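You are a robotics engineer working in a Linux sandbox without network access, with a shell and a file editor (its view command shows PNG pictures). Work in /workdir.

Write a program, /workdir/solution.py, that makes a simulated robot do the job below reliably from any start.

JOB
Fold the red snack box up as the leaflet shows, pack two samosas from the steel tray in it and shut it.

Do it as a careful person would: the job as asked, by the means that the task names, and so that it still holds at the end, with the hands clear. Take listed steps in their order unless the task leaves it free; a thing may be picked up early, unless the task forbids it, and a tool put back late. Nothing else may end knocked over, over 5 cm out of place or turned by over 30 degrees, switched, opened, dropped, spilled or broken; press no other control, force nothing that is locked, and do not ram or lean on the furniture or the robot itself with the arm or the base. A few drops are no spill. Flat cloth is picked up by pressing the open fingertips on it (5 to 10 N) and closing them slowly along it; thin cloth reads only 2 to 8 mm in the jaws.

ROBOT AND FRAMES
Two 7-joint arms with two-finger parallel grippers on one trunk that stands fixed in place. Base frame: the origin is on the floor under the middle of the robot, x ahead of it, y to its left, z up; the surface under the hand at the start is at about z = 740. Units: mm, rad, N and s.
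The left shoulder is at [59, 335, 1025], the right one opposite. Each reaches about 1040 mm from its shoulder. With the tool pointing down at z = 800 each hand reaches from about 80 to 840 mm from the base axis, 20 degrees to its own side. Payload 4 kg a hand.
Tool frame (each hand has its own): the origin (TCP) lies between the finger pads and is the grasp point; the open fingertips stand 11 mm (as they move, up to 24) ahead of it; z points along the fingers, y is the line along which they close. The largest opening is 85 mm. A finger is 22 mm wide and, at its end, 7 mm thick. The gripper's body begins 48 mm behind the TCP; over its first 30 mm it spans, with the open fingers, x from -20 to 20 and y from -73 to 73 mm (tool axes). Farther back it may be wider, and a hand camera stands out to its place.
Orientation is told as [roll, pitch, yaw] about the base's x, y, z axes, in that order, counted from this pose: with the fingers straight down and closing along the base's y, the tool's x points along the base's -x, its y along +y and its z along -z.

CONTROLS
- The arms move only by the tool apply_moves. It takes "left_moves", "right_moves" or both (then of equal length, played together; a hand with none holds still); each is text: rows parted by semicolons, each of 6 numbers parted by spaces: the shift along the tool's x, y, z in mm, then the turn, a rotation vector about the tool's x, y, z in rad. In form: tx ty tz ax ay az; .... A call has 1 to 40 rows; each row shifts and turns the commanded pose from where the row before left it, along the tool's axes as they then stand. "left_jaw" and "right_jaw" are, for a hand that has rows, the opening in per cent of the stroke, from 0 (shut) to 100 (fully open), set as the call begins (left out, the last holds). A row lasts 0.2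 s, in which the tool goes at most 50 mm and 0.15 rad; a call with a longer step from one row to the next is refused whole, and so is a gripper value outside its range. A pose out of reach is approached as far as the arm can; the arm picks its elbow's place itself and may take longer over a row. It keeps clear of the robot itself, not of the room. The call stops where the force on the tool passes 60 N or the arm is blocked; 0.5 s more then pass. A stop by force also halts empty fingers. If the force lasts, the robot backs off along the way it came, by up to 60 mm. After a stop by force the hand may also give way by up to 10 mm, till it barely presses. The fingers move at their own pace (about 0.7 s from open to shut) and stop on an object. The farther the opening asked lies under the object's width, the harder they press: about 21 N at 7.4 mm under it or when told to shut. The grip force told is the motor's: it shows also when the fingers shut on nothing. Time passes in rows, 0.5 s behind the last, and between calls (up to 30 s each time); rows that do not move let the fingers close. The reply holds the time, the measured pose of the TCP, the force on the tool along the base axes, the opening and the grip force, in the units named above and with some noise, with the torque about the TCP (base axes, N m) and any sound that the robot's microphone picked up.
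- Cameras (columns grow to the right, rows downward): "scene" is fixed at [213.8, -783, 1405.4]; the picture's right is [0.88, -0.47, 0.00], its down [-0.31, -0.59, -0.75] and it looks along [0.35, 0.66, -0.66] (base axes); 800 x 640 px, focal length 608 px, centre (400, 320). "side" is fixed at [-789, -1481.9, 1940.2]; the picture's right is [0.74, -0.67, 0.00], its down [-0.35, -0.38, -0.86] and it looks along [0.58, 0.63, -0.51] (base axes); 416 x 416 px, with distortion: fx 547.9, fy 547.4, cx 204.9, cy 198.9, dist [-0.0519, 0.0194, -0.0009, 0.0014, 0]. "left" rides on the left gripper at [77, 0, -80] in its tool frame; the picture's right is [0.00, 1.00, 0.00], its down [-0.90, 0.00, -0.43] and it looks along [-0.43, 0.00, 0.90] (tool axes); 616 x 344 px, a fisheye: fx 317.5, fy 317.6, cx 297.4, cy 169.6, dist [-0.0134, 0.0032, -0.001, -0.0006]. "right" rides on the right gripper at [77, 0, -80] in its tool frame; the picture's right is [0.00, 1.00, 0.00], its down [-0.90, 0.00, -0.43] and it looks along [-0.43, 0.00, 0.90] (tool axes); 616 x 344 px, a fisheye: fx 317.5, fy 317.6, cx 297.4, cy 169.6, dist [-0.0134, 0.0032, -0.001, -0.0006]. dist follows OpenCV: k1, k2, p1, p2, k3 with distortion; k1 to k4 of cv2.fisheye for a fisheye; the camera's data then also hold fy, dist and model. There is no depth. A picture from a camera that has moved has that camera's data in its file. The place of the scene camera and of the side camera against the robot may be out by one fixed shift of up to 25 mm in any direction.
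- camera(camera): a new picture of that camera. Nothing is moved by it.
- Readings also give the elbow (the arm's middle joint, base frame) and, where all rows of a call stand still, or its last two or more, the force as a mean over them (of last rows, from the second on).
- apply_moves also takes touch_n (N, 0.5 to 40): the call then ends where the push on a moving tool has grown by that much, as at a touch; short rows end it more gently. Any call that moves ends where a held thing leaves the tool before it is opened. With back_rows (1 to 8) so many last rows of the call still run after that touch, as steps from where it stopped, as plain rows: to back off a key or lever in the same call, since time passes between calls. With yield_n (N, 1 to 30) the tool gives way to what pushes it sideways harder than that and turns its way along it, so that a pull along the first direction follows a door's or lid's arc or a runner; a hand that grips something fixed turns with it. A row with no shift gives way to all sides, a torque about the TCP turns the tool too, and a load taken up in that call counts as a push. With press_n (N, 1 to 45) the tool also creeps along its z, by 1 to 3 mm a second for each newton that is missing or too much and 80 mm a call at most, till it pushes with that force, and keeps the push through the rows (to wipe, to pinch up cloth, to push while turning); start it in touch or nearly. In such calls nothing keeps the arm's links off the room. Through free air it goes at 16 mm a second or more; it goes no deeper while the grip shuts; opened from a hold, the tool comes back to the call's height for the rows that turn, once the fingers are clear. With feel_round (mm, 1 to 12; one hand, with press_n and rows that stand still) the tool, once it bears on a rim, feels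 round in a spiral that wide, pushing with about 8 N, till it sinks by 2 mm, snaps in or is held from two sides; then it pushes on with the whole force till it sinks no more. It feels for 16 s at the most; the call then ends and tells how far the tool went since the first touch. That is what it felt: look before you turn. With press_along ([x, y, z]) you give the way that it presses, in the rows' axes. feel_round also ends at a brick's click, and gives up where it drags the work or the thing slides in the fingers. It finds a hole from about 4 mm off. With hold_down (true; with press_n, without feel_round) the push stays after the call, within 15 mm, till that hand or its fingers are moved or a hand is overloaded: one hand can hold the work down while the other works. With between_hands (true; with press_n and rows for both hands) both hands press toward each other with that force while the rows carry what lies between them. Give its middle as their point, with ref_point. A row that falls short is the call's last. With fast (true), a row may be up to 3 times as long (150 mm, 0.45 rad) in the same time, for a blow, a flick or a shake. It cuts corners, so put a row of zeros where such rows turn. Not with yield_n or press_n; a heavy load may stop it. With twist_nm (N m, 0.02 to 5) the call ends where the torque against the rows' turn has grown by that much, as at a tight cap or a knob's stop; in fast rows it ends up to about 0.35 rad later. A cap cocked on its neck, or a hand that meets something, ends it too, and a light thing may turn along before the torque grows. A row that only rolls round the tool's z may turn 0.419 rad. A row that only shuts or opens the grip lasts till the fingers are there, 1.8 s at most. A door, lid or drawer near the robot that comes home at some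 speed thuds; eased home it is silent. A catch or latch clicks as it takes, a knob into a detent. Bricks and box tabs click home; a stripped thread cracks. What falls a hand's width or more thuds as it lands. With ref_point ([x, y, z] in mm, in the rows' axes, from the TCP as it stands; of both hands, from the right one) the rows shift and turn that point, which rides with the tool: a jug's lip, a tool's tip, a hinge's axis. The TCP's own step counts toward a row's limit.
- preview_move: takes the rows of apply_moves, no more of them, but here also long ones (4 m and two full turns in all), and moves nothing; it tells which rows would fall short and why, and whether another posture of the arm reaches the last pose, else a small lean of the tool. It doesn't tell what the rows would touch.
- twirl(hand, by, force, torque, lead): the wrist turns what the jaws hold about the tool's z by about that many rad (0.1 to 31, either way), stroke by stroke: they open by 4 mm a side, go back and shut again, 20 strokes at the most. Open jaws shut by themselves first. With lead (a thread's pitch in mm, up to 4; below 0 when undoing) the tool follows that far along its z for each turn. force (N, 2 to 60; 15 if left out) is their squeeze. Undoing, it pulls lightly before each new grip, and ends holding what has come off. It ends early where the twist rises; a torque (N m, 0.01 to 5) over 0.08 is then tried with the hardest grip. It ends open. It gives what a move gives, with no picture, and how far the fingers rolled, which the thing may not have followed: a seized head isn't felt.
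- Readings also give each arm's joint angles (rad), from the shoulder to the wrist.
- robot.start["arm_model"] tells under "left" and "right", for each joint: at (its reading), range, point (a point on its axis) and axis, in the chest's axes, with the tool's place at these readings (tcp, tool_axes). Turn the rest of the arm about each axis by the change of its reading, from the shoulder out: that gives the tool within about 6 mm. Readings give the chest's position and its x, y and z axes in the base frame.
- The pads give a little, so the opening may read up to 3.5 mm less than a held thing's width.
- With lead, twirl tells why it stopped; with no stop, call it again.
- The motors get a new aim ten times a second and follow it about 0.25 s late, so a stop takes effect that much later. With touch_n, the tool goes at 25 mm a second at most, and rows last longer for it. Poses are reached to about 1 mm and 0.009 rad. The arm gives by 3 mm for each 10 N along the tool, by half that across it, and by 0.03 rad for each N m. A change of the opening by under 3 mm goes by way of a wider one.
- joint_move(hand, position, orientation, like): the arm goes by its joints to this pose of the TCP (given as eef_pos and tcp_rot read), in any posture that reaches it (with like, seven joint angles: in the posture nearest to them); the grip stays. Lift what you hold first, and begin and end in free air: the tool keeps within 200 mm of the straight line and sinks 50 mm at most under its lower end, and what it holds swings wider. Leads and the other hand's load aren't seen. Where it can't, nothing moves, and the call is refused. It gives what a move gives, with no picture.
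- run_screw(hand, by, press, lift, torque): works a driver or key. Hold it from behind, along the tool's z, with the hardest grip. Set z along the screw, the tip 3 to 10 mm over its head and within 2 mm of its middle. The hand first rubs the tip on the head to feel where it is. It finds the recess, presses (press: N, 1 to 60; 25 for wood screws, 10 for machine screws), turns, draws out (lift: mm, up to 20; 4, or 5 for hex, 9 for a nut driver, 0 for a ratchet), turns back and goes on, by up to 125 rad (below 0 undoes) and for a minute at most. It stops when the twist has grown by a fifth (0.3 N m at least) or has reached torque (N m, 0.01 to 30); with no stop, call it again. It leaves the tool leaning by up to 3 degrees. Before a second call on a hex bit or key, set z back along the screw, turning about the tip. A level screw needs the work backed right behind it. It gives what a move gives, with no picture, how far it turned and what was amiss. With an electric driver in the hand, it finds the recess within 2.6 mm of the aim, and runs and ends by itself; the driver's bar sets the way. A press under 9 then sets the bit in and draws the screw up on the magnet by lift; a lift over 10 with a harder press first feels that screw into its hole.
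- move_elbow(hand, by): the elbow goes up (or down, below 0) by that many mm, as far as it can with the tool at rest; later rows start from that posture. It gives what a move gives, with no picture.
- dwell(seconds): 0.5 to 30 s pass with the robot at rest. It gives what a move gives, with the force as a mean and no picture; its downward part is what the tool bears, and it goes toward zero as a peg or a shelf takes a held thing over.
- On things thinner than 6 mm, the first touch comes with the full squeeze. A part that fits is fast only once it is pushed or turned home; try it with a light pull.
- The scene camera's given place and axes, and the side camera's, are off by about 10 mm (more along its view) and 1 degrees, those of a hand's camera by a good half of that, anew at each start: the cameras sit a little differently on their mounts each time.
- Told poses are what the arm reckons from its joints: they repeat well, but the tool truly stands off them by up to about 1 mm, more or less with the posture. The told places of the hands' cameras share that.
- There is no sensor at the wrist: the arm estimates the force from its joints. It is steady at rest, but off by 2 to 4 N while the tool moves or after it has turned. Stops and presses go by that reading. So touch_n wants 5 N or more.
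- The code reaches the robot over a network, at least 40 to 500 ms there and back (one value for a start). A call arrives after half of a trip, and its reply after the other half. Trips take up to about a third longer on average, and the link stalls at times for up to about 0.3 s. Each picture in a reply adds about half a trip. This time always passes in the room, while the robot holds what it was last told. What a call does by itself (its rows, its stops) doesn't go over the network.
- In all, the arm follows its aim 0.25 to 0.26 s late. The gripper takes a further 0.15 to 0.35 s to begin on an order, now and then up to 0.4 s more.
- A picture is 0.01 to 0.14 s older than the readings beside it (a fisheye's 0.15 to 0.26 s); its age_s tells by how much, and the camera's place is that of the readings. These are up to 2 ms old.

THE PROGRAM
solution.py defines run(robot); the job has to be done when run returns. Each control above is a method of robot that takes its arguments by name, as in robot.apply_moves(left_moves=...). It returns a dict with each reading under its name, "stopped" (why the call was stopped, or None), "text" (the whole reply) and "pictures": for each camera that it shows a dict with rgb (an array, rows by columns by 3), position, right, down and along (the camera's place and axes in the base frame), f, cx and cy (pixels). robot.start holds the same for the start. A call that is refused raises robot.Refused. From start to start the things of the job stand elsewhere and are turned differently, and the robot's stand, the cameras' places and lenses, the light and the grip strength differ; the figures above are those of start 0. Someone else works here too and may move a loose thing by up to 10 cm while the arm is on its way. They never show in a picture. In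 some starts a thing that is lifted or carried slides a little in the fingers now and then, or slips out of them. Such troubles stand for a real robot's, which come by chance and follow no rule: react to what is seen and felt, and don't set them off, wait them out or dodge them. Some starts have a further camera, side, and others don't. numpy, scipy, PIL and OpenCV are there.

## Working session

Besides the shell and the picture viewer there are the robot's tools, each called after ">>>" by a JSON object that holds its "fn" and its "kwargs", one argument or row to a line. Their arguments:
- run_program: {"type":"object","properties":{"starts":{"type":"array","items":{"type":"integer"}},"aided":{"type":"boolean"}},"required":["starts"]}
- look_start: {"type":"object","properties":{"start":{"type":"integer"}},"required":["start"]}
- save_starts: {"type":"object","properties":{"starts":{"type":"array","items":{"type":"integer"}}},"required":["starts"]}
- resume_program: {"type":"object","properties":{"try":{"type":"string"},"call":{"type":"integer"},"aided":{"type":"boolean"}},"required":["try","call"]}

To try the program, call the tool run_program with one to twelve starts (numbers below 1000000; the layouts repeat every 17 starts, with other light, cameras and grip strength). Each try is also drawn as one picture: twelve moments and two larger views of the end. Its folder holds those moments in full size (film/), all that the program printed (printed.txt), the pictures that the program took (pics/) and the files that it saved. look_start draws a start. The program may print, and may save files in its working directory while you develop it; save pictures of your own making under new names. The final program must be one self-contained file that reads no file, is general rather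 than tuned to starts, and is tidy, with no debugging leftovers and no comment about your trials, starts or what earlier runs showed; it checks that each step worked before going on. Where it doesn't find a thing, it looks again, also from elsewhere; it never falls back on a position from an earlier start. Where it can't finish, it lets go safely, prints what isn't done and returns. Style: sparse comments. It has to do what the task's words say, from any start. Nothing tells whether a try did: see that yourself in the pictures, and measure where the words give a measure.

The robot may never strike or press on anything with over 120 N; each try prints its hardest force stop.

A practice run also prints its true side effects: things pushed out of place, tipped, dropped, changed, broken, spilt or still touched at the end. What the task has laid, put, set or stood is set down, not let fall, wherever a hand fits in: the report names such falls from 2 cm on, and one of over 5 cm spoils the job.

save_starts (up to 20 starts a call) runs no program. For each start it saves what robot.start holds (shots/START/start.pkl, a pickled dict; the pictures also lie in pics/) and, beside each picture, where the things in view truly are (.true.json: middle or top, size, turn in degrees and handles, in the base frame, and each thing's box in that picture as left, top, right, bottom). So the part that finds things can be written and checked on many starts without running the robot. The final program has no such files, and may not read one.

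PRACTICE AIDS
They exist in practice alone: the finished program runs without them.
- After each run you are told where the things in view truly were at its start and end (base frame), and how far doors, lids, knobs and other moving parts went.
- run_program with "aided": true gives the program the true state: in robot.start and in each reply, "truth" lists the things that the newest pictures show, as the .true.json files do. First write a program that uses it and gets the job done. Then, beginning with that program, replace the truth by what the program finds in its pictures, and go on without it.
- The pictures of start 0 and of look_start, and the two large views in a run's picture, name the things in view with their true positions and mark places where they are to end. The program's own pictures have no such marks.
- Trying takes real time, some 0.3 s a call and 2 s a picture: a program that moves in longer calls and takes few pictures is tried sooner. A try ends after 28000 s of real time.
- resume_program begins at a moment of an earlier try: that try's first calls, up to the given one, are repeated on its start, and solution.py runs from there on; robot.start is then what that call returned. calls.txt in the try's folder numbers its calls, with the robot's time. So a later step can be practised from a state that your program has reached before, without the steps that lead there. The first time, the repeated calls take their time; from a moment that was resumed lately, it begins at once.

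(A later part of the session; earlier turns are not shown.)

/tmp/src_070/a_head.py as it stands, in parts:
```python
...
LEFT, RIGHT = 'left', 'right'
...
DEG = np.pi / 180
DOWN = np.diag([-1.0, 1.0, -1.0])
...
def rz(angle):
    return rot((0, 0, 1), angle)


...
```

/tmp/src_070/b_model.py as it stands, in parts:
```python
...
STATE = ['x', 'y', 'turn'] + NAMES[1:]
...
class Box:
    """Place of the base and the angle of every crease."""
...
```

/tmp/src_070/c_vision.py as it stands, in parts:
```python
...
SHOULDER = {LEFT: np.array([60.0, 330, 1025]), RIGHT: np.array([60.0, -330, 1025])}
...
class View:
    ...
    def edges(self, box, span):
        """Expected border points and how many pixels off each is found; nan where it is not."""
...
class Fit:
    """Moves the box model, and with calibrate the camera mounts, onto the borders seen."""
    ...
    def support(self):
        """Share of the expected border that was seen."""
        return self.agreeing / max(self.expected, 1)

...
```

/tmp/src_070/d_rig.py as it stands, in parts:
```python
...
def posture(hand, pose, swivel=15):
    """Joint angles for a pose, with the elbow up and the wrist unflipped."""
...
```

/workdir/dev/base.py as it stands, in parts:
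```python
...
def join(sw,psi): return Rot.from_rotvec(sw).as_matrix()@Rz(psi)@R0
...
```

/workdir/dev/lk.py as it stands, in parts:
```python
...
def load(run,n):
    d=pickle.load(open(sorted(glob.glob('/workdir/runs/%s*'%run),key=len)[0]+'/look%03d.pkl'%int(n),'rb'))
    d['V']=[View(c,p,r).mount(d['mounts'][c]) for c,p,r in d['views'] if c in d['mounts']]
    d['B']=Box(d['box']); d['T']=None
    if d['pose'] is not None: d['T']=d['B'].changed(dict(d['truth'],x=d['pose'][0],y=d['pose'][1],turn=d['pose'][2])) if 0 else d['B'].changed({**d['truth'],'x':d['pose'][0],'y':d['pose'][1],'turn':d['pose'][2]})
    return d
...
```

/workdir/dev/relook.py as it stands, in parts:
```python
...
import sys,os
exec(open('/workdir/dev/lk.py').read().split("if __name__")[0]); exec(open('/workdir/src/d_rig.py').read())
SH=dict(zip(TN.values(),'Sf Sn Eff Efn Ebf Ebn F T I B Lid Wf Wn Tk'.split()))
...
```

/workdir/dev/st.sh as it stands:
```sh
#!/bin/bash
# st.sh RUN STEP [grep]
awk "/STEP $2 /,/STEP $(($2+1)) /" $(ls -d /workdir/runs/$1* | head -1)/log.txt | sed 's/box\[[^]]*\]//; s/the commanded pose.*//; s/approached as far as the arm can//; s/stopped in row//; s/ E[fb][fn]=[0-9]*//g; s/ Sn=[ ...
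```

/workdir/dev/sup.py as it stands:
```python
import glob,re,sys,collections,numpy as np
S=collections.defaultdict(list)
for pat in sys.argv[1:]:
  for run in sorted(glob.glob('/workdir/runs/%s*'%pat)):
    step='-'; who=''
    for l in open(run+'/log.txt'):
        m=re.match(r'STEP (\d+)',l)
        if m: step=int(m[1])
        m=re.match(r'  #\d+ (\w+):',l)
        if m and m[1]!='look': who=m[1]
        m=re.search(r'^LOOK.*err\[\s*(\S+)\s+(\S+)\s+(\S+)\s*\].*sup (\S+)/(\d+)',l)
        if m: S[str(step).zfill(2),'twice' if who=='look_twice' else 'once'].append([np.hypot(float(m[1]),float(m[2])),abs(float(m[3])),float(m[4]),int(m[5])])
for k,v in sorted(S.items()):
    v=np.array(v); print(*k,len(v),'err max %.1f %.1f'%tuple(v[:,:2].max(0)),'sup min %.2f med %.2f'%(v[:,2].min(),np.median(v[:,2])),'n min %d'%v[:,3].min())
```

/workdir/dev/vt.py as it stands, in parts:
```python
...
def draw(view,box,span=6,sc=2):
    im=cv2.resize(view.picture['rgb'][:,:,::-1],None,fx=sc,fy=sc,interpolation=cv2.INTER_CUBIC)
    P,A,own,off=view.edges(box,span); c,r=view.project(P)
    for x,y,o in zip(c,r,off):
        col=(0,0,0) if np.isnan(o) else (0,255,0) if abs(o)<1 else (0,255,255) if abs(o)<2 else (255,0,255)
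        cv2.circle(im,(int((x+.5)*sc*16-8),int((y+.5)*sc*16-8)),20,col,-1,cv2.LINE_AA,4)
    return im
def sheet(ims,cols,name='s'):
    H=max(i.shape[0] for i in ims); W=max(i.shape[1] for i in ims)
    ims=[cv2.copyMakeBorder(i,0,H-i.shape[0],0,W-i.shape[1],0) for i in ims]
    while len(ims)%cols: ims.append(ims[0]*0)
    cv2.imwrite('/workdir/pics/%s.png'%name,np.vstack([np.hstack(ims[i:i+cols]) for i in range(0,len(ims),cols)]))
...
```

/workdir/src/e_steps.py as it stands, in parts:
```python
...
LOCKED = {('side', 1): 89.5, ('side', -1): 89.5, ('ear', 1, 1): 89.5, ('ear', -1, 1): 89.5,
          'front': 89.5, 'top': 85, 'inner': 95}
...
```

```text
truly, at the end (base frame, mm): red snack box middle [446.0, -213.0, 741.0], turned 172.0 degrees; samosa middle [475.0, -211.0, 752.0], turned 53.0 degrees; red snack box inside top [446.0, -214.0, 743.0], turned 172.0 degrees; samosa middle [407.0, -213.0, 752.0], turned 173.0 degrees; red snack box wall top middle [458.0, -125.0, 790.0], turned to 91.1 degrees (shut 90.0, open 0.0); red snack box right front ear middle [391.0, -116.0, 766.0], turned to 89.6 degrees (shut 90.0, open 0.0); red snack box front wall middle [458.0, -122.0, 766.0], turned to 89.4 degrees (shut 90.0, open 0.0); red snack box inner wall middle [457.0, -129.0, 766.0], turned to 88.1 degrees (shut 90.0, open 0.0); red snack box lid flap middle [457.0, -133.0, 767.0], turned to 86.1 degrees (shut 90.0, open 0.0); red snack box right back ear middle [365.0, -291.0, 766.0], turned to 89.4 degrees (shut 90.0, open 0.0); red snack box back wall middle [433.0, -304.0, 766.0], turned to 87.5 degrees (shut 90.0, open 0.0); red snack box lid middle [445.0, -220.0, 789.0], turned to 93.6 degrees (shut 90.0, open 0.0); red snack box left front ear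 middle [525.0, -134.0, 766.0], turned to 89.6 degrees (shut 90.0, open 0.0); red snack box right lid wing middle [358.0, -205.0, 770.0], turned to 101.3 degrees (shut 90.0, open 0.0); red snack box right side middle [350.0, -199.0, 766.0], turned to 89.4 degrees (shut 90.0, open 0.0); red snack box left back ear middle [502.0, -310.0, 766.0], turned to 89.4 degrees (shut 90.0, open 0.0)
truly, parts that move: red snack box left side turns from 90 (shut) to 0 (open) degrees: 0 at the start, 0 to 139.2 on the way, 89.4 at the end; red snack box back wall turns from 90 (shut) to 0 (open) degrees: -0 at the start, -2.1 to 90.7 on the way, 87.5 at the end; red snack box left back ear turns from 90 (shut) to 0 (open) degrees: 0 at the start, -9.7 to 154.6 on the way, 89.4 at the end; red snack box front wall turns from 90 (shut) to 0 (open) degrees: -0 at the start, -0 to 93.4 on the way, 89.4 at the end; red snack box right side turns from 90 (shut) to 0 (open) degrees: 0 at the start, 0 to 141.1 on the way, 89.4 at the end; red snack box left front ear turns from 90 (shut) to 0 (open) degrees: -0 at the start, -9.8 to 138.1 on the way, 89.6 at the end; red snack box right back ear turns from 90 (shut) to 0 (open) degrees: 0 at the start, -13.6 to 161.9 on the way, 89.4 at the end; red snack box lid turns from 90 (shut) to 0 (open) degrees: 0 at the start, -1 to 93.6 on the way, 93.6 at the end
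The box is folded, holds two samosas and is shut.

start 2056: the program ran to its end; ended at 1036 s after 441 calls; force stops 0; side effects: none; picture: runs/071_start2056/film.png
truly, at the start (base frame, mm): red snack box middle [426.0, -112.0, 741.0], turned -164.0 degrees; samosa middle [417.0, 172.0, 753.0], turned 30.0 degrees; red snack box inside top [426.0, -114.0, 743.0], turned -164.0 degrees; samosa middle [393.0, 251.0, 753.0], turned -170.0 degrees; red snack box left side middle [542.0, -79.0, 741.0], turned to 0.0 degrees (shut 90.0, open 0.0); red snack box left back ear middle [574.0, -190.0, 741.0], turned to 0.0 degrees (shut 90.0, open 0.0); red snack box back wall middle [457.0, -224.0, 741.0], turned to -0.0 degrees (shut 90.0, open 0.0); leaflet middle [734.0, -87.0, 873.0], turned -90.0 degrees; red snack box left front ear middle [510.0, 34.0, 741.0], turned to -0.0 degrees (shut 90.0, open 0.0); red snack box left lid wing middle [595.0, -303.0, 741.0], turned to 0.0 degrees (shut 90.0, open 0.0); red snack box front wall middle [394.0, 0.0, 741.0], turned to -0.0 degrees (shut 90.0, open 0.0); steel tray middle [406.0, 213.0, 745.0], turned 18.0 degrees; red snack box lid middle [488.0, -331.0, 741.0], turned to 0.0 degrees (shut 90.0, open 0.0); red snack box right side middle [309.0, -145.0, 741.0], turned to 0.0 degrees (shut 90.0, open 0.0); red snack box wall top middle [386.0, 27.0, 741.0], turned to -0.0 degrees (shut 90.0, open 0.0); red snack box right back ear middle [341.0, -256.0, 741.0], turned to 0.0 degrees (shut 90.0, open 0.0)
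truly, at the end (base frame, mm): red snack box middle [434.0, -123.0, 741.0], turned -179.0 degrees; samosa middle [464.0, -117.0, 752.0], turned 61.0 degrees; red snack box inside top [434.0, -124.0, 743.0], turned -179.0 degrees; samosa middle [395.0, -131.0, 752.0], turned -179.0 degrees; red snack box wall top middle [433.0, -34.0, 791.0], turned to 89.8 degrees (shut 90.0, open 0.0); red snack box right front ear middle [366.0, -35.0, 766.0], turned to 89.6 degrees (shut 90.0, open 0.0); red snack box front wall middle [433.0, -31.0, 766.0], turned to 89.4 degrees (shut 90.0, open 0.0); red snack box inner wall middle [433.0, -38.0, 766.0], turned to 89.4 degrees (shut 90.0, open 0.0); red snack box lid flap middle [433.0, -42.0, 767.0], turned to 86.2 degrees (shut 90.0, open 0.0); red snack box back wall middle [436.0, -215.0, 766.0], turned to 87.5 degrees (shut 90.0, open 0.0); red snack box right back ear middle [366.0, -212.0, 766.0], turned to 89.4 degrees (shut 90.0, open 0.0); red snack box lid middle [434.0, -130.0, 789.0], turned to 93.5 degrees (shut 90.0, open 0.0); red snack box left front ear middle [501.0, -33.0, 766.0], turned to 89.6 degrees (shut 90.0, open 0.0); red snack box right lid wing middle [344.0, -128.0, 770.0], turned to 95.5 degrees (shut 90.0, open 0.0); red snack box right side middle [338.0, -124.0, 766.0], turned to 89.4 degrees (shut 90.0, open 0.0); red snack box left back ear middle [505.0, -210.0, 766.0], turned to 89.4 degrees (shut 90.0, open 0.0)
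truly, parts that move: red snack box left side turns from 90 (shut) to 0 (open) degrees: 0 at the start, 0 to 138.1 on the way, 89.4 at the end; red snack box left back ear turns from 90 (shut) to 0 (open) degrees: 0 at the start, -7.3 to 153.2 on the way, 89.4 at the end; red snack box back wall turns from 90 (shut) to 0 (open) degrees: -0 at the start, -2.3 to 90.5 on the way, 87.5 at the end; red snack box left front ear turns from 90 (shut) to 0 (open) degrees: -0 at the start, -7.4 to 136.8 on the way, 89.6 at the end; red snack box left lid wing turns from 90 (shut) to 0 (open) degrees: 0 at the start, 0 to 162.6 on the way, 95.3 at the end; red snack box front wall turns from 90 (shut) to 0 (open) degrees: -0 at the start, -0.1 to 91.9 on the way, 89.4 at the end; red snack box lid turns from 90 (shut) to 0 (open) degrees: 0 at the start, -1.1 to 93.5 on the way, 93.5 at the end; red snack box right side turns from 90 (shut) to 0 (open) degrees: 0 at the start, -0.1 to 139.6 on the way, 89.4 at the end
The box is folded, holds two samosas and is shut.
```

```bash
cd /workdir; cut -c1-250 runs/071_start2045/log.txt | tail -24; python3 - <<'E'
import json
j=json.load(open('runs/071_start2045/pics/000_left.json')); print(j)
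E
dev/st.sh 071_start2048 9 170 | head -14; dev/st.sh 071_start2048 8 170 | tail -12
```

```text
  #11 survey:1091 r[  0. -40. 239.] F[-2. -2.  1.] o85  box[-6.2  0.3 -2.7] 
  #12 survey:1092 r[  0. -40. 239.] F[-2. -3.  1.] o85  box[-6.2  0.3 -2.7] 
  #14 survey:1091 r[ -1. -99. 119.] F[-1.  0.  0.] o85  box[-6.2  0.3 -2.7] 
  #15 survey:1092 r[  -1. -100.  119.] F[-1.  0.  0.] o85  box[-6.2  0.3 -2.7] 
  #17 survey:1094 r[  12. -224.  299.] F[-1. -0. -3.] o85  box[-6.2  0.4 -2.7] 
  #18 survey:1091 l[-41.   0. 235.] F[-1.  7.  4.] o85  box[-6.2  0.3 -2.7] 
  #19 survey:1092 l[-41.   0. 236.] F[-1.  6.  5.] o85  box[-6.2  0.3 -2.7] 
  #21 survey:1091 l[  9.  40. 236.] F[-3.  7.  2.] o85  box[-6.2  0.3 -2.7] 
  #22 survey:1092 l[  9.  40. 236.] F[-3.  7.  1.] o85  box[-6.2  0.3 -2.7] 
  #24 survey:1091 l[  1.  60. 239.] F[-2.  5.  1.] o85  box[-6.2  0.3 -2.7] 
  #25 survey:1092 l[  1.  60. 239.] F[-2.  5.  0.] o85  box[-6.2  0.3 -2.7] 
  #27 survey:1091 l[ -0. 100. 119.] F[-3.  7.  1.] o85  box[-6.2  0.3 -2.7] 
  #28 survey:1092 l[ -0. 100. 118.] F[-4.  7.  1.] o85  box[-6.2  0.3 -2.7] 
  #30 survey:1094 l[-162.  604.  297.] F[-2.  8.  2.] o85  box[-6.2  0.4 -2.7] the left upper arm leant on something, up to 16 N stopped in row 17 (left hand): the arm was blocked; the commanded pose is now the measured one 
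LOOK #30 survey [ 414. -258.  -12.] err[ 5.9 -1.7  2.7] 
{'left': array([0., 0., 0., 0., 0., 0.]), 'right': array([0., 0., 0., 0., 0., 0.]), 'scene': array([0., 0., 0., 0., 0., 0.])}
RETREAT <run_path>.Blocked: stopped in row 17 (left hand): the arm was blocked; the commanded pose is now the measured one
  #31 retreat:1359 l[-163.  605.  297.] F[-2.  8.  2.] o85  box[-6.2  0.4 -2.7] the left upper arm leant on something, up to 8 N 
  #32 retreat:1360 l[-162.  605.  356.] F[-3.  7.  3.] o85  box[-6.2  0.4 -2.7] the left upper arm leant on something, up to 5 N 
  #33 retreat:1359 r[  12. -224.  299.] F[-2.  0. -3.] o85  box[-6.2  0.4 -2.7] 
  #34 retreat:1360 r[  11. -224.  359.] F[-1.  0. -3.] o85  box[-6.3  0.4 -2.7] 
  #35 home:640 l[ 49. 160. 208.] F[-3.  8.  3.] o85  box[-6.2  0.3 -2.7] 
  #36 home:640 r[  50. -170.  209.] F[-3.  0. -0.] o85  box[-6.3  0.3 -2.7] 
END 36 {'I': 0.0, 'T': -0.0, 'Ebf': 0.0, 'Wf': 0.0, 'F': -0.0, 'Efn': -0.0, 'B': -0.0, 'Lid': 0.0, 'Sf': 0.0, 'Eff': -0.0, 'Tk': 0.0, 'Wn': 0.0, 'Ebn': 0.0, 'Sn': 0.0}
{'position': [381.4, 43.0, 1060.3], 'right': [-0.0019, 1.0, 0.0016], 'down': [0.9025, 0.001, 0.4305], 'along': [0.4305, 0.0023, -0.9026], 'f': 317.5, 'cx': 297.4, 'cy': 169.6, 'fy': 317.6, 'dist': [-0.0134, 0.0032, -0.001, -0.0006], 'model': 'fisheye', 'age_s': 0.187}
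STEP 9 call 250 bend the far wing t=592
LOOK #258  err[-1.6  2.5  0.3] Sf=89(91) F=89 T=85(91) I=95(89) B=46(43) Lid=26
RETREAT <run_path>.Unseen: the box is not to be seen
259 retreat:1360 r[ -41. -191.  377.] F[ 2.  2. -0.] o0   
LOOK #270 * err[ 0.4 -0.   0.6] Sf=89 F=89 T=85(91) I=95(89) B=44 Lid=26 sup 0.90/654
RETRY 9
LOOK #277  err[-1.2  2.5  0.7] Sf=90 F=90 T=85(91) I=95(89) B=41 Lid=28 sup 0.87/171
278 roll_wing:971 r[ 124. -198.  214.] F[ 4.  1. -1.] o50   
279 roll_wing:972 r[ 124. -179.  161.] F[5. 0. 0.] o50   
280 roll_wing:973 r[ 123. -177.  158.] F[ 4. -1. -0.] o3 B=44  
281 roll_wing:974 r[  78. -152.  169.] F[ 1. -0. -0.] o3 Wf=118 Lid=23 B=46  
282 roll_wing:975 r[  78. -152.  168.] F[3. 0. 4.] o3   
283 roll_wing:976 r[ 103. -150.  169.] F[ 3. -0.  3.] o3 Wf=71  
284 roll_wing:977 r[ 102. -150.  169.] F[2. 1. 2.] o32 Wf=68 B=44  
227 fold_back:924 l[ 1. 88. 22.] F[-0.  2.  1.] o10 Lid=5  
228 fold_back:925 l[ 0. 88. 23.] F[1. 1. 0.] o34 Lid=4 T=91  tilt1 
LOOK #232 * err[-0.  -0.6  0.7] Sf=89 F=89 T=85(91) I=95(88) B=0(4) Lid=11(4) sup 0.79/182
237 fold_back:929 r[  -1. -343.   13.] F[ 0. -1.  1.] o0   
238 fold_back:934 r[  -1. -106.  189.] F[ 3. -1.  0.] o0 Lid=58 B=43 Tk=1  
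239 fold_back:935 r[  -1. -189.   10.] F[1. 2. 2.] o0 Lid=35 B=22  
240 fold_back:936 r[  -0. -100.   38.] F[ 0. -3. -1.] o0 Lid=29 B=90  
241 fold_back:938 r[   0. -100.   38.] F[ 2. -4. -0.] o0   
242 fold_back:939 r[   0. -267.   44.] F[ 1.  2. -1.] o0 Lid=28 B=44  
243 fold_back:940 r[  20. -281.  301.] F[2. 0. 1.] o0   
LOOK #250 * err[-0.6  0.1  0.4] Sf=89(91) F=89 T=85(91) I=95(88) B=46 Lid=26 sup 0.87/339
STEP 9 call 250 bend the far wing t=592
```

View /workdir/runs/071_start2045/film.png

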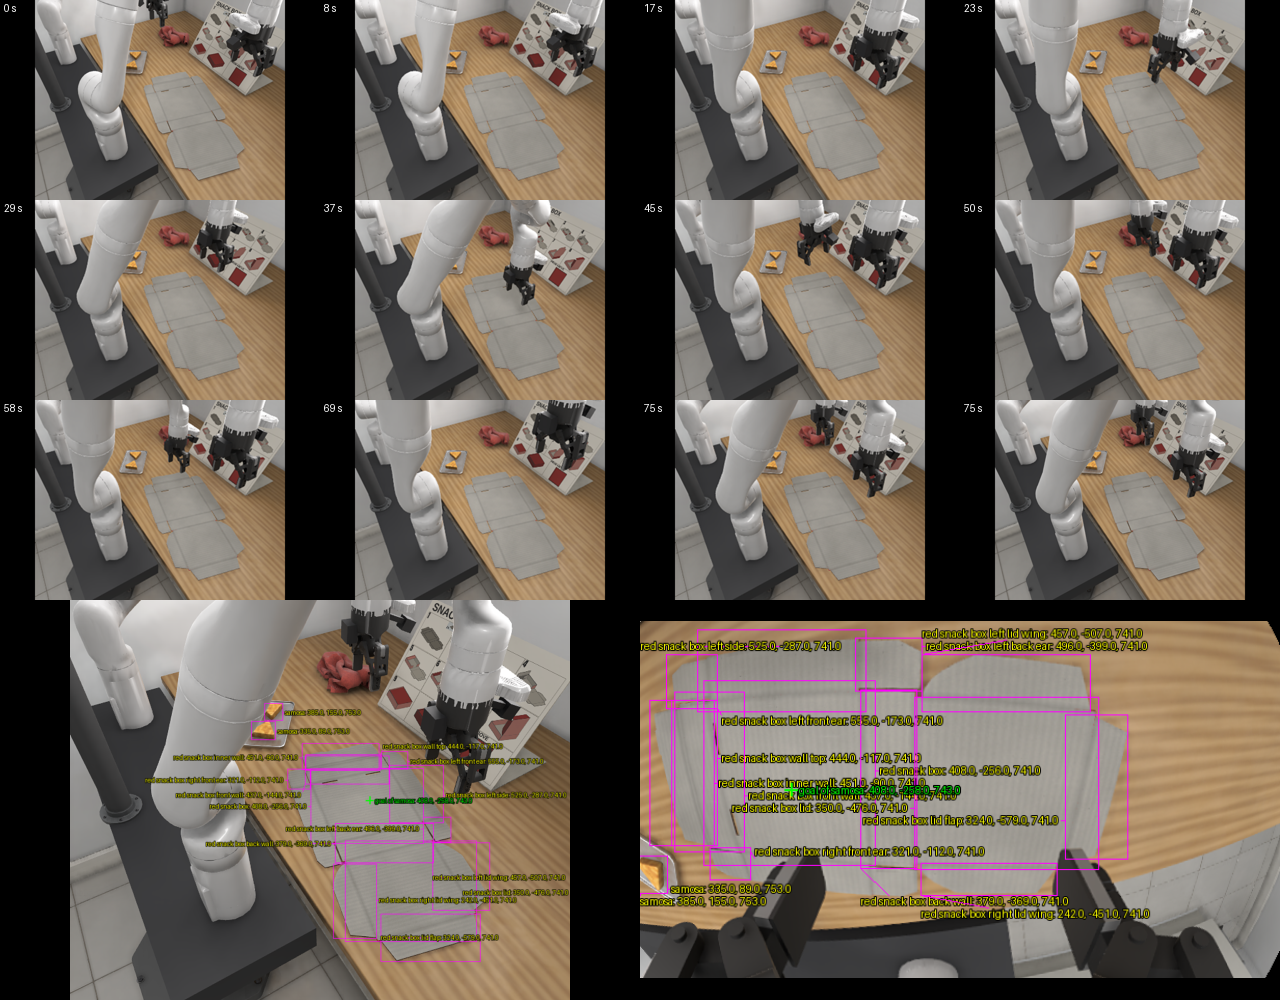

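```bash
cd /workdir; grep -H "leant" runs/0[5-7]*/log.txt | sed 's/F\[.*\] the/ the/; s#runs/##; s#/log.txt##' | cut -c1-150 | head -30; ls runs/071_start2045/pics | grep png | tr '\n' ' '; head -8 runs/071_start2045/log.txt | cut -c1-200; python3 - <<'E'
import pickle,glob,numpy as np
d=pickle.load(open(glob.glob('runs/071_start2045/look*.pkl')[0],'rb'))
for c,p,r in d['views']: print(c,r['left_elbow'],np.round(np.array(r['left_joint angles'])*57.3),r['left_eef_pos'],r['chest position'])
E
```

```text
060_start0:  #304 retreat:1289 r[ 92. -49. 208.]  the left forearm leant on something, up to 5 N 
060_start11:  #302 retreat:1289 r[ 87. -56. 213.]  the left forearm leant on something, up to 17 N 
060_start12:  #305 retreat:1289 r[ 92. -50. 212.]  the left forearm leant on something, up to 9 N 
060_start2:  #283 roll_wing:921 r[ 81. -84. 167.]  the left wrist leant on something, up to 19 N 
060_start2:  #284 roll_wing:922 r[ 81. -84. 167.]  the left wrist leant on something, up to 17 N 
060_start2:  #285 roll_wing:923 r[103. -82. 166.]  the left wrist leant on something, up to 16 N 
060_start2:  #352 roll_flap:958 r[  21. -182.  199.] F[-2. -0. -2.] o3 Lid=30 Tk=78 box[-0.4  1.2  0.5] right hand out of reach, approached as far as 
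060_start2:  #353 retreat:1288 r[  22. -180.  202.]  the left wrist leant on something, up to 47 N hardest press of base, trunk or arm so far: 46 N 
060_start2:  #354 retreat:1289 r[  20. -174.  206.]  the right forearm leant on something, up to 51 N hardest press of base, trunk or arm so far: 48 N
060_start3:  #280 roll_wing:922 r[ 79. -90. 169.]  the left wrist leant on something, up to 6 N 
060_start3:  #349 roll_flap:958 r[  21. -192.  189.] F[-1. -2. -1.] o3 Lid=40 Tk=79 box[ 2.5  0.8 -0.1] right hand out of reach, approached as far as 
060_start3:  #350 retreat:1288 r[  21. -192.  189.]  the left wrist leant on something, up to 13 N 
060_start3:  #351 retreat:1289 r[  12. -150.  216.]  the right wrist leant on something, up to 11 N 
060_start3:  #352 home:636 r[  50. -170.  315.]  the right wrist leant on something, up to 4 N 
060_start4:  #281 roll_wing:921 r[ 81. -83. 169.]  the left wrist leant on something, up to 18 N 
060_start4:  #282 roll_wing:922 r[ 82. -83. 169.]  the left wrist leant on something, up to 13 N 
060_start4:  #283 roll_wing:923 r[104. -80. 167.]  the left wrist leant on something, up to 13 N 
060_start4:  #350 roll_flap:958 r[  21. -175.  202.] F[-5.  2.  6.] o3 T=82 I=98 Lid=35 Tk=74 box[1.3 1.4 0.4] right hand out of reach, approached as 
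060_start4:  #352 retreat:1289 r[  11. -138.  231.]  the left forearm leant on something, up to 37 N hardest press of base, trunk or arm so far: 41 N 
060_start4:  #353 retreat:1288 r[  11. -136.  231.]  the left forearm leant on something, up to 6 N hardest press of base, trunk or arm so far: 41 N 
068_start175:  #30 survey:1093 l[-170.  611.  301.]  the left upper arm leant on something, up to 15 N 
068_start175:  #31 push_blank:1166 l[-113.   49.  131.]  the left upper arm leant on something, up to 9 N 
071_start2045:  #30 survey:1094 l[-162.  604.  297.]  the left upper arm leant on something, up to 16 N stopped in row 17 (left hand): the arm was blo
071_start2045:  #31 retreat:1359 l[-163.  605.  297.]  the left upper arm leant on something, up to 8 N 
071_start2045:  #32 retreat:1360 l[-162.  605.  356.]  the left upper arm leant on something, up to 5 N 
000_left.png 000_right.png 000_scene.png 000_side.png 006_scene.png 010_right.png 014_right.png 017_right.png 021_right.png 026_left.png 030_left.png 033_left.png 037_left.png   #5 survey:1091 r[  -0. -129.  240.] F[-3. -1.  0.] o85  box[-6.2  0.3 -2.7] 
  #6 survey:1092 r[  -0. -129.  240.] F[-3. -1.  0.] o85  box[-6.2  0.3 -2.7] 
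  #8 survey:1091 r[ 50. -80. 240.] F[-2. -1. -0.] o85  box[-6.2  0.3 -2.7] 
  #9 survey:1092 r[ 50. -80. 240.] F[-2. -1. -1.] o85  box[-6.2  0.3 -2.7] 
  #11 survey:1091 r[  0. -40. 239.] F[-2. -2.  1.] o85  box[-6.2  0.3 -2.7] 
  #12 survey:1092 r[  0. -40. 239.] F[-2. -3.  1.] o85  box[-6.2  0.3 -2.7] 
  #14 survey:1091 r[ -1. -99. 119.] F[-1.  0.  0.] o85  box[-6.2  0.3 -2.7] 
  #15 survey:1092 r[  -1. -100.  119.] F[-1.  0.  0.] o85  box[-6.2  0.3 -2.7] 
scene [75.9, 410.9, 1438.1] [-72.  12. -74. 102.  12.  75.  -4.] [380.0, 380.1, 1050.0] [0.0, 0.1, 1024.9]
right [75.9, 410.9, 1438.1] [-72.  12. -74. 102.  12.  75.  -4.] [380.0, 380.1, 1050.0] [0.0, 0.1, 1024.9]
right [75.9, 410.9, 1438.1] [-72.  12. -74. 102.  12.  75.  -4.] [379.9, 380.1, 1050.0] [0.0, 0.1, 1024.9]
right [75.9, 410.9, 1438.1] [-72.  12. -74. 102.  12.  75.  -4.] [380.0, 380.1, 1050.0] [0.0, 0.1, 1024.9]
right [76.0, 411.1, 1438.1] [-72.  12. -74. 102.  12.  75.  -4.] [380.0, 380.1, 1050.0] [0.0, 0.1, 1024.9]
left [292.0, 73.9, 1265.0] [ 49.  56. -55.  44.  52.  91.  -4.] [372.6, -248.7, 986.4] [0.0, 0.1, 1024.9]
left [301.9, 97.0, 1279.1] [ 45.  54. -46.  45.  44.  87. -75.] [428.8, -220.5, 986.5] [0.0, 0.1, 1024.9]
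left [303.9, 87.1, 1266.0] [  46.   56.  -37.   34.   30.   96. -136.] [427.4, -199.4, 990.3] [0.0, 0.1, 1024.9]
left [364.0, 139.9, 1244.8] [ 33.  59. -50.  60.  42.  77. -76.] [434.3, -160.4, 869.4] [0.0, 0.1, 1024.9]
```

>>> {"fn": "save_starts", "kwargs": {
  "starts": [2045]
}}

```text
shots/2045: start.pkl, pics/000_scene.true.json, pics/000_right.true.json, pics/000_left.true.json, pics/000_side.true.json
```

```bash
cd /workdir; python3 -c "
from PIL import Image
a=Image.open('runs/071_start2045/pics/000_side.png').resize((832,832)); a.save('/tmp/m.png')"; grep -n "#3[01] " runs/068_start175/log.txt | cut -c1-260; grep -h "^LOOK #30 survey" -B1 runs/0{66,67,68,69,71}*/log.txt | grep -v "^--" | paste - - | sed 's/F\[.*box\[[^]]*\]//; s/err.*//' | awk '{$1=$1};1' | cut -c1-130 | sort -k9 -n | grep -E "\-2[3-9][0-9]|\-3[0-9][0-9]"
```

```text
18:  #30 survey:1093 l[-170.  611.  301.] F[ 3. -1.  1.] o85  box[-11.1  -6.8  -2.6] the left upper arm leant on something, up to 15 N 
19:LOOK #30 survey [ 408.3 -257.5  -14.3] err[ 0.6 -1.2  0.3] 
22:  #31 push_blank:1166 l[-113.   49.  131.] F[2. 0. 0.] o0  box[-0.8  1.  -0.3] the left upper arm leant on something, up to 9 N 
#30 survey:1087 l[-170. 610. 300.] LOOK #30 survey [ 408.3 -257.5 -14.3]
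#30 survey:1087 l[-244. 392. 301.] LOOK #30 survey [432.1 -73.9 -27.4]
#30 survey:1091 l[-235. 396. 299.] LOOK #30 survey [431.4 -74.6 -27.6]
#30 survey:1091 l[-267. 477. 299.] LOOK #30 survey [ 480.9 -152.4 -18.9]
#30 survey:1093 l[-170. 611. 301.] the left upper arm leant on something, up to 15 N LOOK #30 survey [ 408.3 -257.5 -14.3]
#30 survey:1093 l[-257. 467. 298.] LOOK #30 survey [ 480.1 -151.1 -18.7]
#30 survey:1094 l[-242. 675. 300.] LOOK #30 survey [ 479.7 -326.2 -11.9]
#30 survey:1094 l[-255. 653. 300.] LOOK #30 survey [ 480.1 -326. -11.7]
#30 survey:1094 l[-264. 676. 298.] LOOK #30 survey [ 479.9 -326. -11.9]
#30 survey:1098 l[-171. 609. 300.] LOOK #30 survey [ 408.3 -257.5 -14.3]
#30 survey:1098 l[-243. 663. 297.] LOOK #30 survey [ 479.7 -325.6 -12.1]
#30 survey:1098 l[-258. 468. 298.] LOOK #30 survey [ 480.1 -151.2 -18.8]grep: warning: stray \ before -
```

View /tmp/m.png

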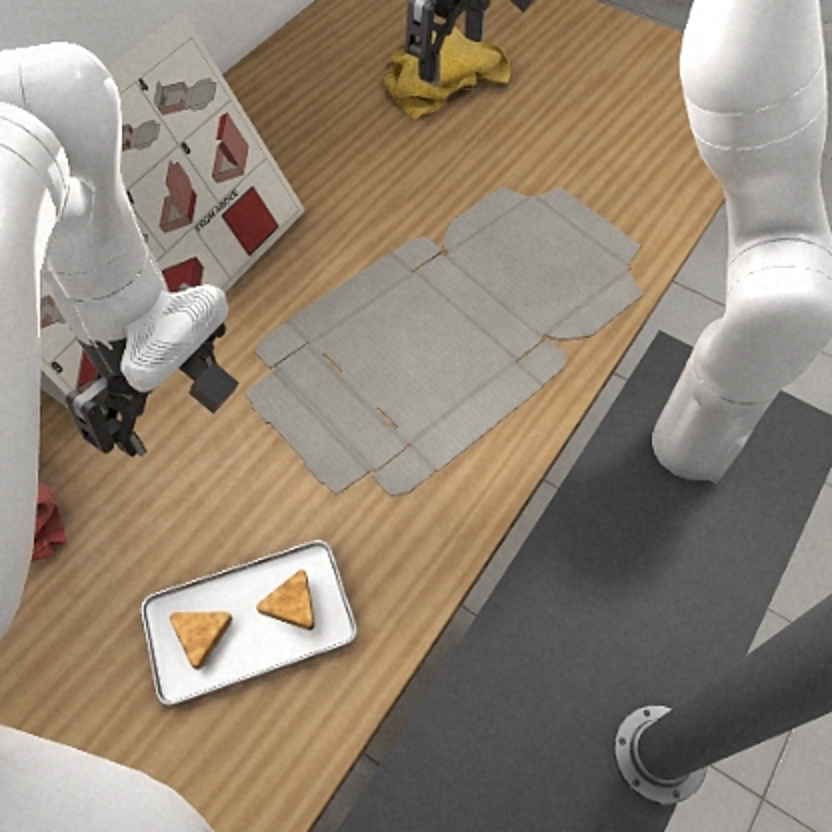

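```bash
cd /workdir; ls runs/071_start2045/film; python3 -c "
from PIL import Image
import json
a=Image.open('runs/071_start2045/pics/006_scene.png'); b=Image.open('runs/071_start2045/film/09_69s.png') if __import__('os').path.exists('runs/071_start2045/film/09_69s.png') else a
W=Image.new('RGB',(1600,640)); W.paste(a,(0,0)); W.paste(b.resize((800,640)),(800,0)); W.save('/tmp/m.png')
print(json.load(open('runs/071_start2045/pics/006_scene.json')))
print(json.load(open('runs/071_start2045/pics/000_side.json')))"
```

```text
00_0s.png
01_8s.png
02_17s.png
03_23s.png
04_29s.png
05_37s.png
06_45s.png
07_50s.png
08_58s.png
09_69s.png
10_75s.png
11_75s.png
{'position': [-6.4, -793.4, 1425.3], 'right': [0.8649, -0.5019, 0.0], 'down': [-0.3568, -0.6148, -0.7034], 'along': [0.3531, 0.6084, -0.7108], 'f': 703.3, 'cx': 400.0, 'cy': 320.0, 'age_s': 0.08}
{'position': [76.1, 220.1, 1596.5], 'right': [-0.8235, -0.5673, 0.0], 'down': [-0.4836, 0.702, -0.5229], 'along': [0.2966, -0.4306, -0.8524], 'f': 404.2, 'cx': 204.9, 'cy': 198.9, 'fy': 403.9, 'dist': [-0.0519, 0.0194, -0.0009, 0.0014, 0], 'model': 'radial', 'age_s': 0.102}
```

View /tmp/m.png

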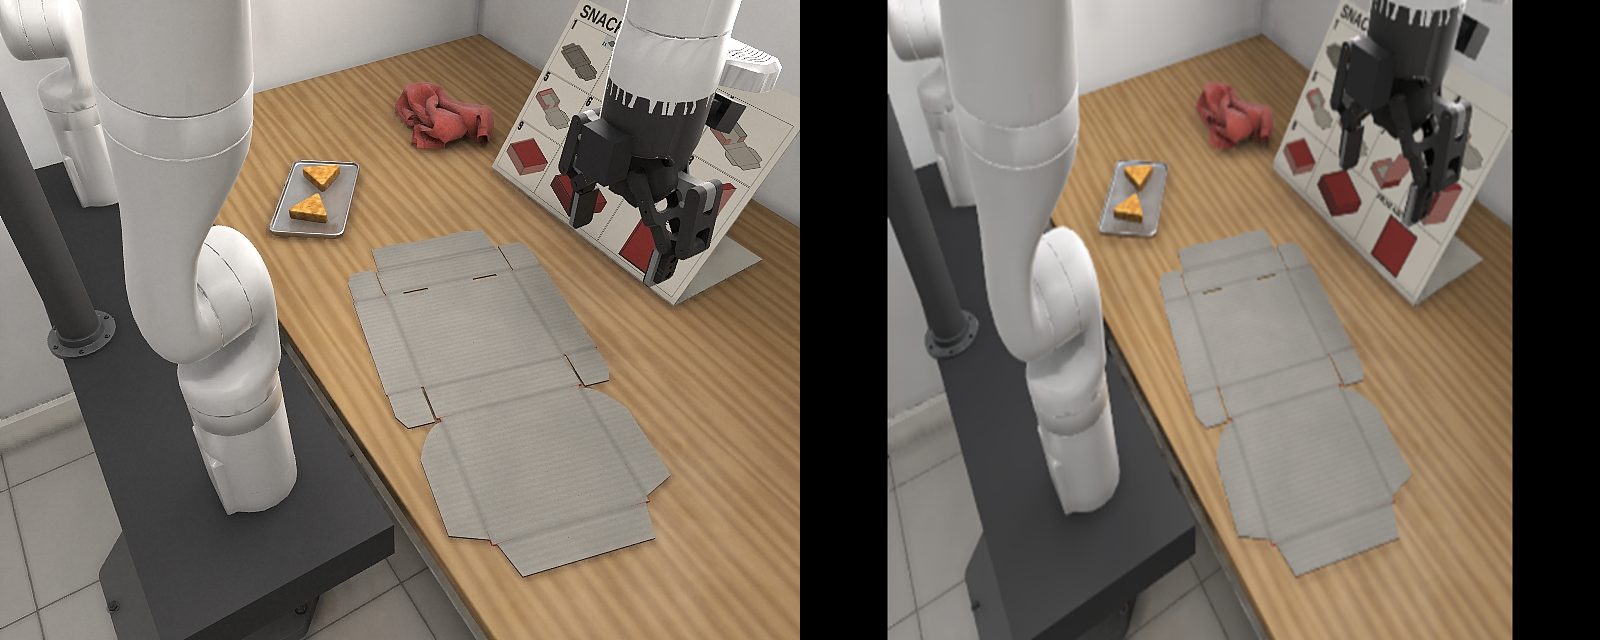

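```bash
cd /workdir; python3 - <<'E'
import json,numpy as np,glob
j=json.load(open('runs/071_start2045/pics/006_scene.json'))
def g(j,c,r,z=740):
    d=np.array(j['along'])+np.array(j['right'])*(c-j['cx'])/j['f']+np.array(j['down'])*(r-j['cy'])/j['f']; p=np.array(j['position']); return (p+d*(z-p[2])/d[2]).round()
print(g(j,480,35),g(j,255,92),g(j,800,224))
# top-down mosaics of the first scene pictures, per layout
import cv2
tiles=[]
for s in list(range(1003,1013))+list(range(2050,2057)):
    d=glob.glob('runs/07*_start%d'%s)[0]
    x,y=np.meshgrid(np.arange(1100,0,-6.),np.arange(1100,-1100,-6.),indexing='ij'); P=np.stack([x,y,np.full(x.shape,740)],-1)
    f=d+'/pics/006_scene'
    j=json.load(open(f+'.json')); im=cv2.imread(f+'.png')
    q=(P-j['position'])@np.array([j['right'],j['down'],j['along']]).T
    t=cv2.remap(im,np.float32(j['cx']+j['f']*q[...,0]/np.maximum(q[...,2],1)),np.float32(j['cy']+j['f']*q[...,1]/np.maximum(q[...,2],1)),1)
    for yy in (500,-500): cv2.line(t,(int((1100-yy)/6),0),(int((1100-yy)/6),200),(0,255,0),1)
    cv2.putText(t,str(s%17),(5,20),0,0.7,(0,0,255),2); tiles.append(t)
tiles+= [tiles[0]*0]*3
cv2.imwrite('/tmp/m.png',np.vstack([np.hstack(tiles[i:i+4]) for i in range(0,20,4)]))
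E
```

```text
[953. 495. 740.] [406. 500. 740.] [ 990. -340.  740.]
```

View /tmp/m.png

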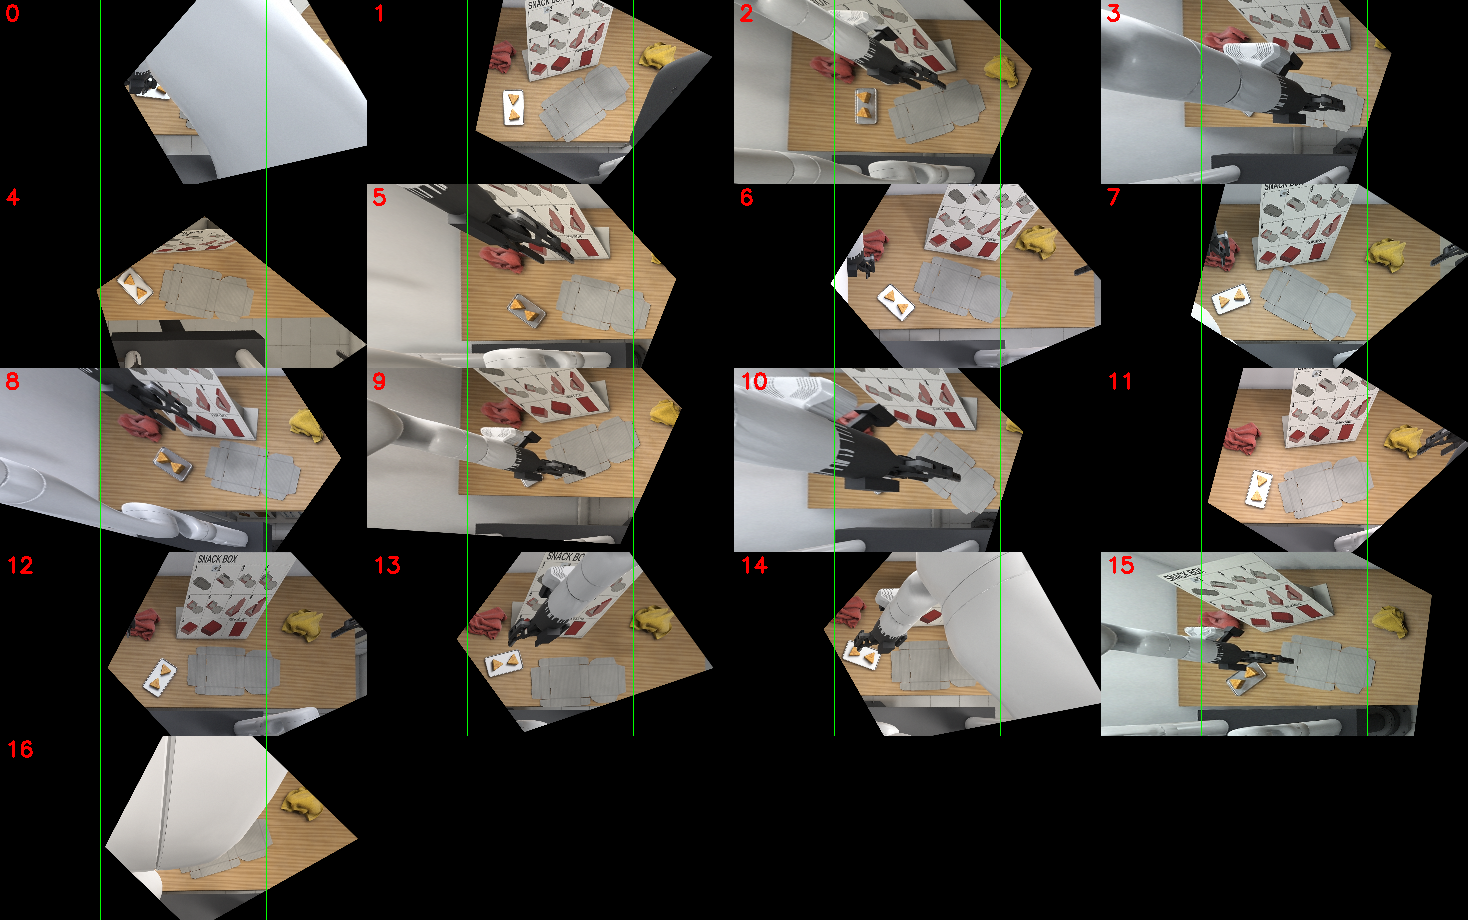

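```bash
cd /workdir; cat > /tmp/r2.py <<'E'
import glob,pickle
exec(''.join(open(f).read() for f in sorted(glob.glob('/workdir/src/*.py'))))
def elbow(p,sw):
    q=posture(LEFT,(np.array(p,float),rz(180)@DOWN),sw); return SHOULDER[LEFT]+421*np.array([np.sin(q[1]*DEG)*np.cos(q[0]*DEG),-np.sin(q[1]*DEG)*np.sin(q[0]*DEG),np.cos(q[1]*DEG)])
for p in ((380,380,1050),(440,230,1040),(480,240,1020),(480,200,1020),(500,220,1000)):
    print(p,[elbow(p,s).round() for s in (15,26)])
for r in ('061_start8','067_start382','071_start1011','071_start2048','061_start22','066_start175','067_start175','068_start175'):
    m=[]
    for f in glob.glob('runs/%s/look*.pkl'%r):
        for c,p,x in pickle.load(open(f,'rb'))['views']:
            if int(f[-7:-4])>32: m.append((x['left_elbow'][1],f[-7:-4],x['left_eef_pos']))
    print(r,max(m) if m else None)
E
python3 /tmp/r2.py; python3 dev/lk.py 071_start2048 258 2>&1 | tail -3; cat dev/lk.py | head -30
```

```text
(380, 380, 1050) [array([  77.,  405., 1439.]), array([  82.,  456., 1426.])]
(440, 230, 1040) [array([ 170.,  370., 1429.]), array([ 193.,  413., 1416.])]
(480, 240, 1020) [array([ 206.,  365., 1418.]), array([ 225.,  407., 1405.])]
(480, 200, 1020) [array([ 217.,  349., 1415.]), array([ 239.,  388., 1402.])]
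(500, 220, 1000) [array([ 233.,  353., 1408.]), array([ 252.,  394., 1394.])]
061_start8 (309.1, '185', [426.7, -116.7, 863.1])
067_start382 (341.9, '468', [524.0, 103.3, 860.0])
071_start1011 (388.2, '413', [482.7, -88.8, 852.8])
071_start2048 (409.0, '432', [481.7, -88.9, 853.3])
061_start22 (368.9, '185', [418.7, -63.4, 863.1])
066_start175 (343.0, '364', [385.0, 154.7, 859.7])
067_start175 (312.0, '376', [383.1, 152.8, 859.8])
068_start175 (326.1, '185', [410.9, -68.4, 858.2])
# usage: lk.py RUN CALL [truth]  -> pics/s.png with the fitted (or true) model drawn
import sys,glob,pickle
exec(open('/workdir/dev/vt.py').read())
def load(run,n):
    d=pickle.load(open(sorted(glob.glob('/workdir/runs/%s*'%run),key=len)[0]+'/look%03d.pkl'%int(n),'rb'))
    d['V']=[View(c,p,r).mount(d['mounts'][c]) for c,p,r in d['views'] if c in d['mounts']]
    d['B']=Box(d['box']); d['T']=None
    if d['pose'] is not None: d['T']=d['B'].changed(dict(d['truth'],x=d['pose'][0],y=d['pose'][1],turn=d['pose'][2])) if 0 else d['B'].changed({**d['truth'],'x':d['pose'][0],'y':d['pose'][1],'turn':d['pose'][2]})
    return d
if __name__=='__main__':
    d=load(*sys.argv[1:3]); b=d['T'] if len(sys.argv)>3 else d['B']
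    ims=[]
    for v in d['V']:
        im=draw(v,b)
        if v.camera=='scene':
            c,r=v.project(b.origin[None]+(0,0,50)); s=im.shape[1]/800; c,r=int(np.clip(c[0],154,646)*s),int(np.clip(r[0],120,520)*s)
            im=cv2.resize(im[r-int(110*s):r+int(110*s),c-int(154*s):c+int(154*s)],(616,440))
        ims.append(im)
    sheet(ims,2)
```

```bash
cd /workdir; cat > /tmp/r3.py <<'E'
import sys; sys.argv=['x']; __name__='m'
exec(open('/workdir/dev/lk.py').read())
d=load('071_start2048',258)
g=Box(d['before']); spread=[10,10,4]+[0.05 if k in LOCKED else 4 if abs(g[k])>3 else 1 for k in STATE[3:]]
f=Fit(d['V'],g,spread,d['mounts']); print(f.support(),f.agreeing,f.expected,(f.box.values-d['T'].values).round())
for v in d['V']:
    p,a,o,e=v.edges(d['T'],4); print(v.camera,len(e),np.isfinite(e).sum(),(np.abs(e)<2).sum())
sheet([draw(v,d['T']) for v in d['V']],2)
E
python3 /tmp/r3.py; python3 dev/sup.py 071 2>&1 | tail -20 | cut -c1-200
```

```text
04 twice 11 err max 1.7 0.6 sup min 0.85 med 0.88 n min 344
05 once 11 err max 2.0 0.5 sup min 0.77 med 0.87 n min 158
05 twice 11 err max 1.8 0.7 sup min 0.84 med 0.88 n min 357
06 once 11 err max 1.6 0.7 sup min 0.75 med 0.86 n min 160
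06 twice 11 err max 1.3 0.7 sup min 0.78 med 0.80 n min 264
07 once 11 err max 2.1 0.8 sup min 0.69 med 0.73 n min 111
07 twice 11 err max 2.4 0.7 sup min 0.92 med 0.95 n min 733
08 once 22 err max 2.5 0.7 sup min 0.66 med 0.82 n min 154
08 twice 11 err max 2.2 0.7 sup min 0.76 med 0.88 n min 234
09 once 11 err max 3.0 0.7 sup min 0.87 med 0.95 n min 122
09 twice 12 err max 2.4 0.7 sup min 0.79 med 0.88 n min 261
10 twice 22 err max 3.3 0.8 sup min 0.81 med 0.90 n min 118
11 twice 11 err max 2.9 0.6 sup min 0.80 med 0.87 n min 258
12 twice 11 err max 3.2 0.6 sup min 0.76 med 0.87 n min 222
13 once 11 err max 2.6 0.8 sup min 0.74 med 0.90 n min 156
13 twice 11 err max 1.6 0.5 sup min 0.89 med 0.93 n min 719
14 once 55 err max 3.6 0.8 sup min 0.82 med 0.94 n min 144
14 twice 11 err max 1.8 0.6 sup min 0.85 med 0.94 n min 589
15 once 22 err max 2.0 1.0 sup min 0.66 med 0.84 n min 213
15 twice 11 err max 1.9 0.6 sup min 0.67 med 0.84 n min 351Traceback (most recent call last):
  File "/tmp/r3.py", line 4, in <module>
    g=Box(d['before']); spread=[10,10,4]+[0.05 if k in LOCKED else 4 if abs(g[k])>3 else 1 for k in STATE[3:]]
                                                       ^^^^^^
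NameError: name 'LOCKED' is not defined
```

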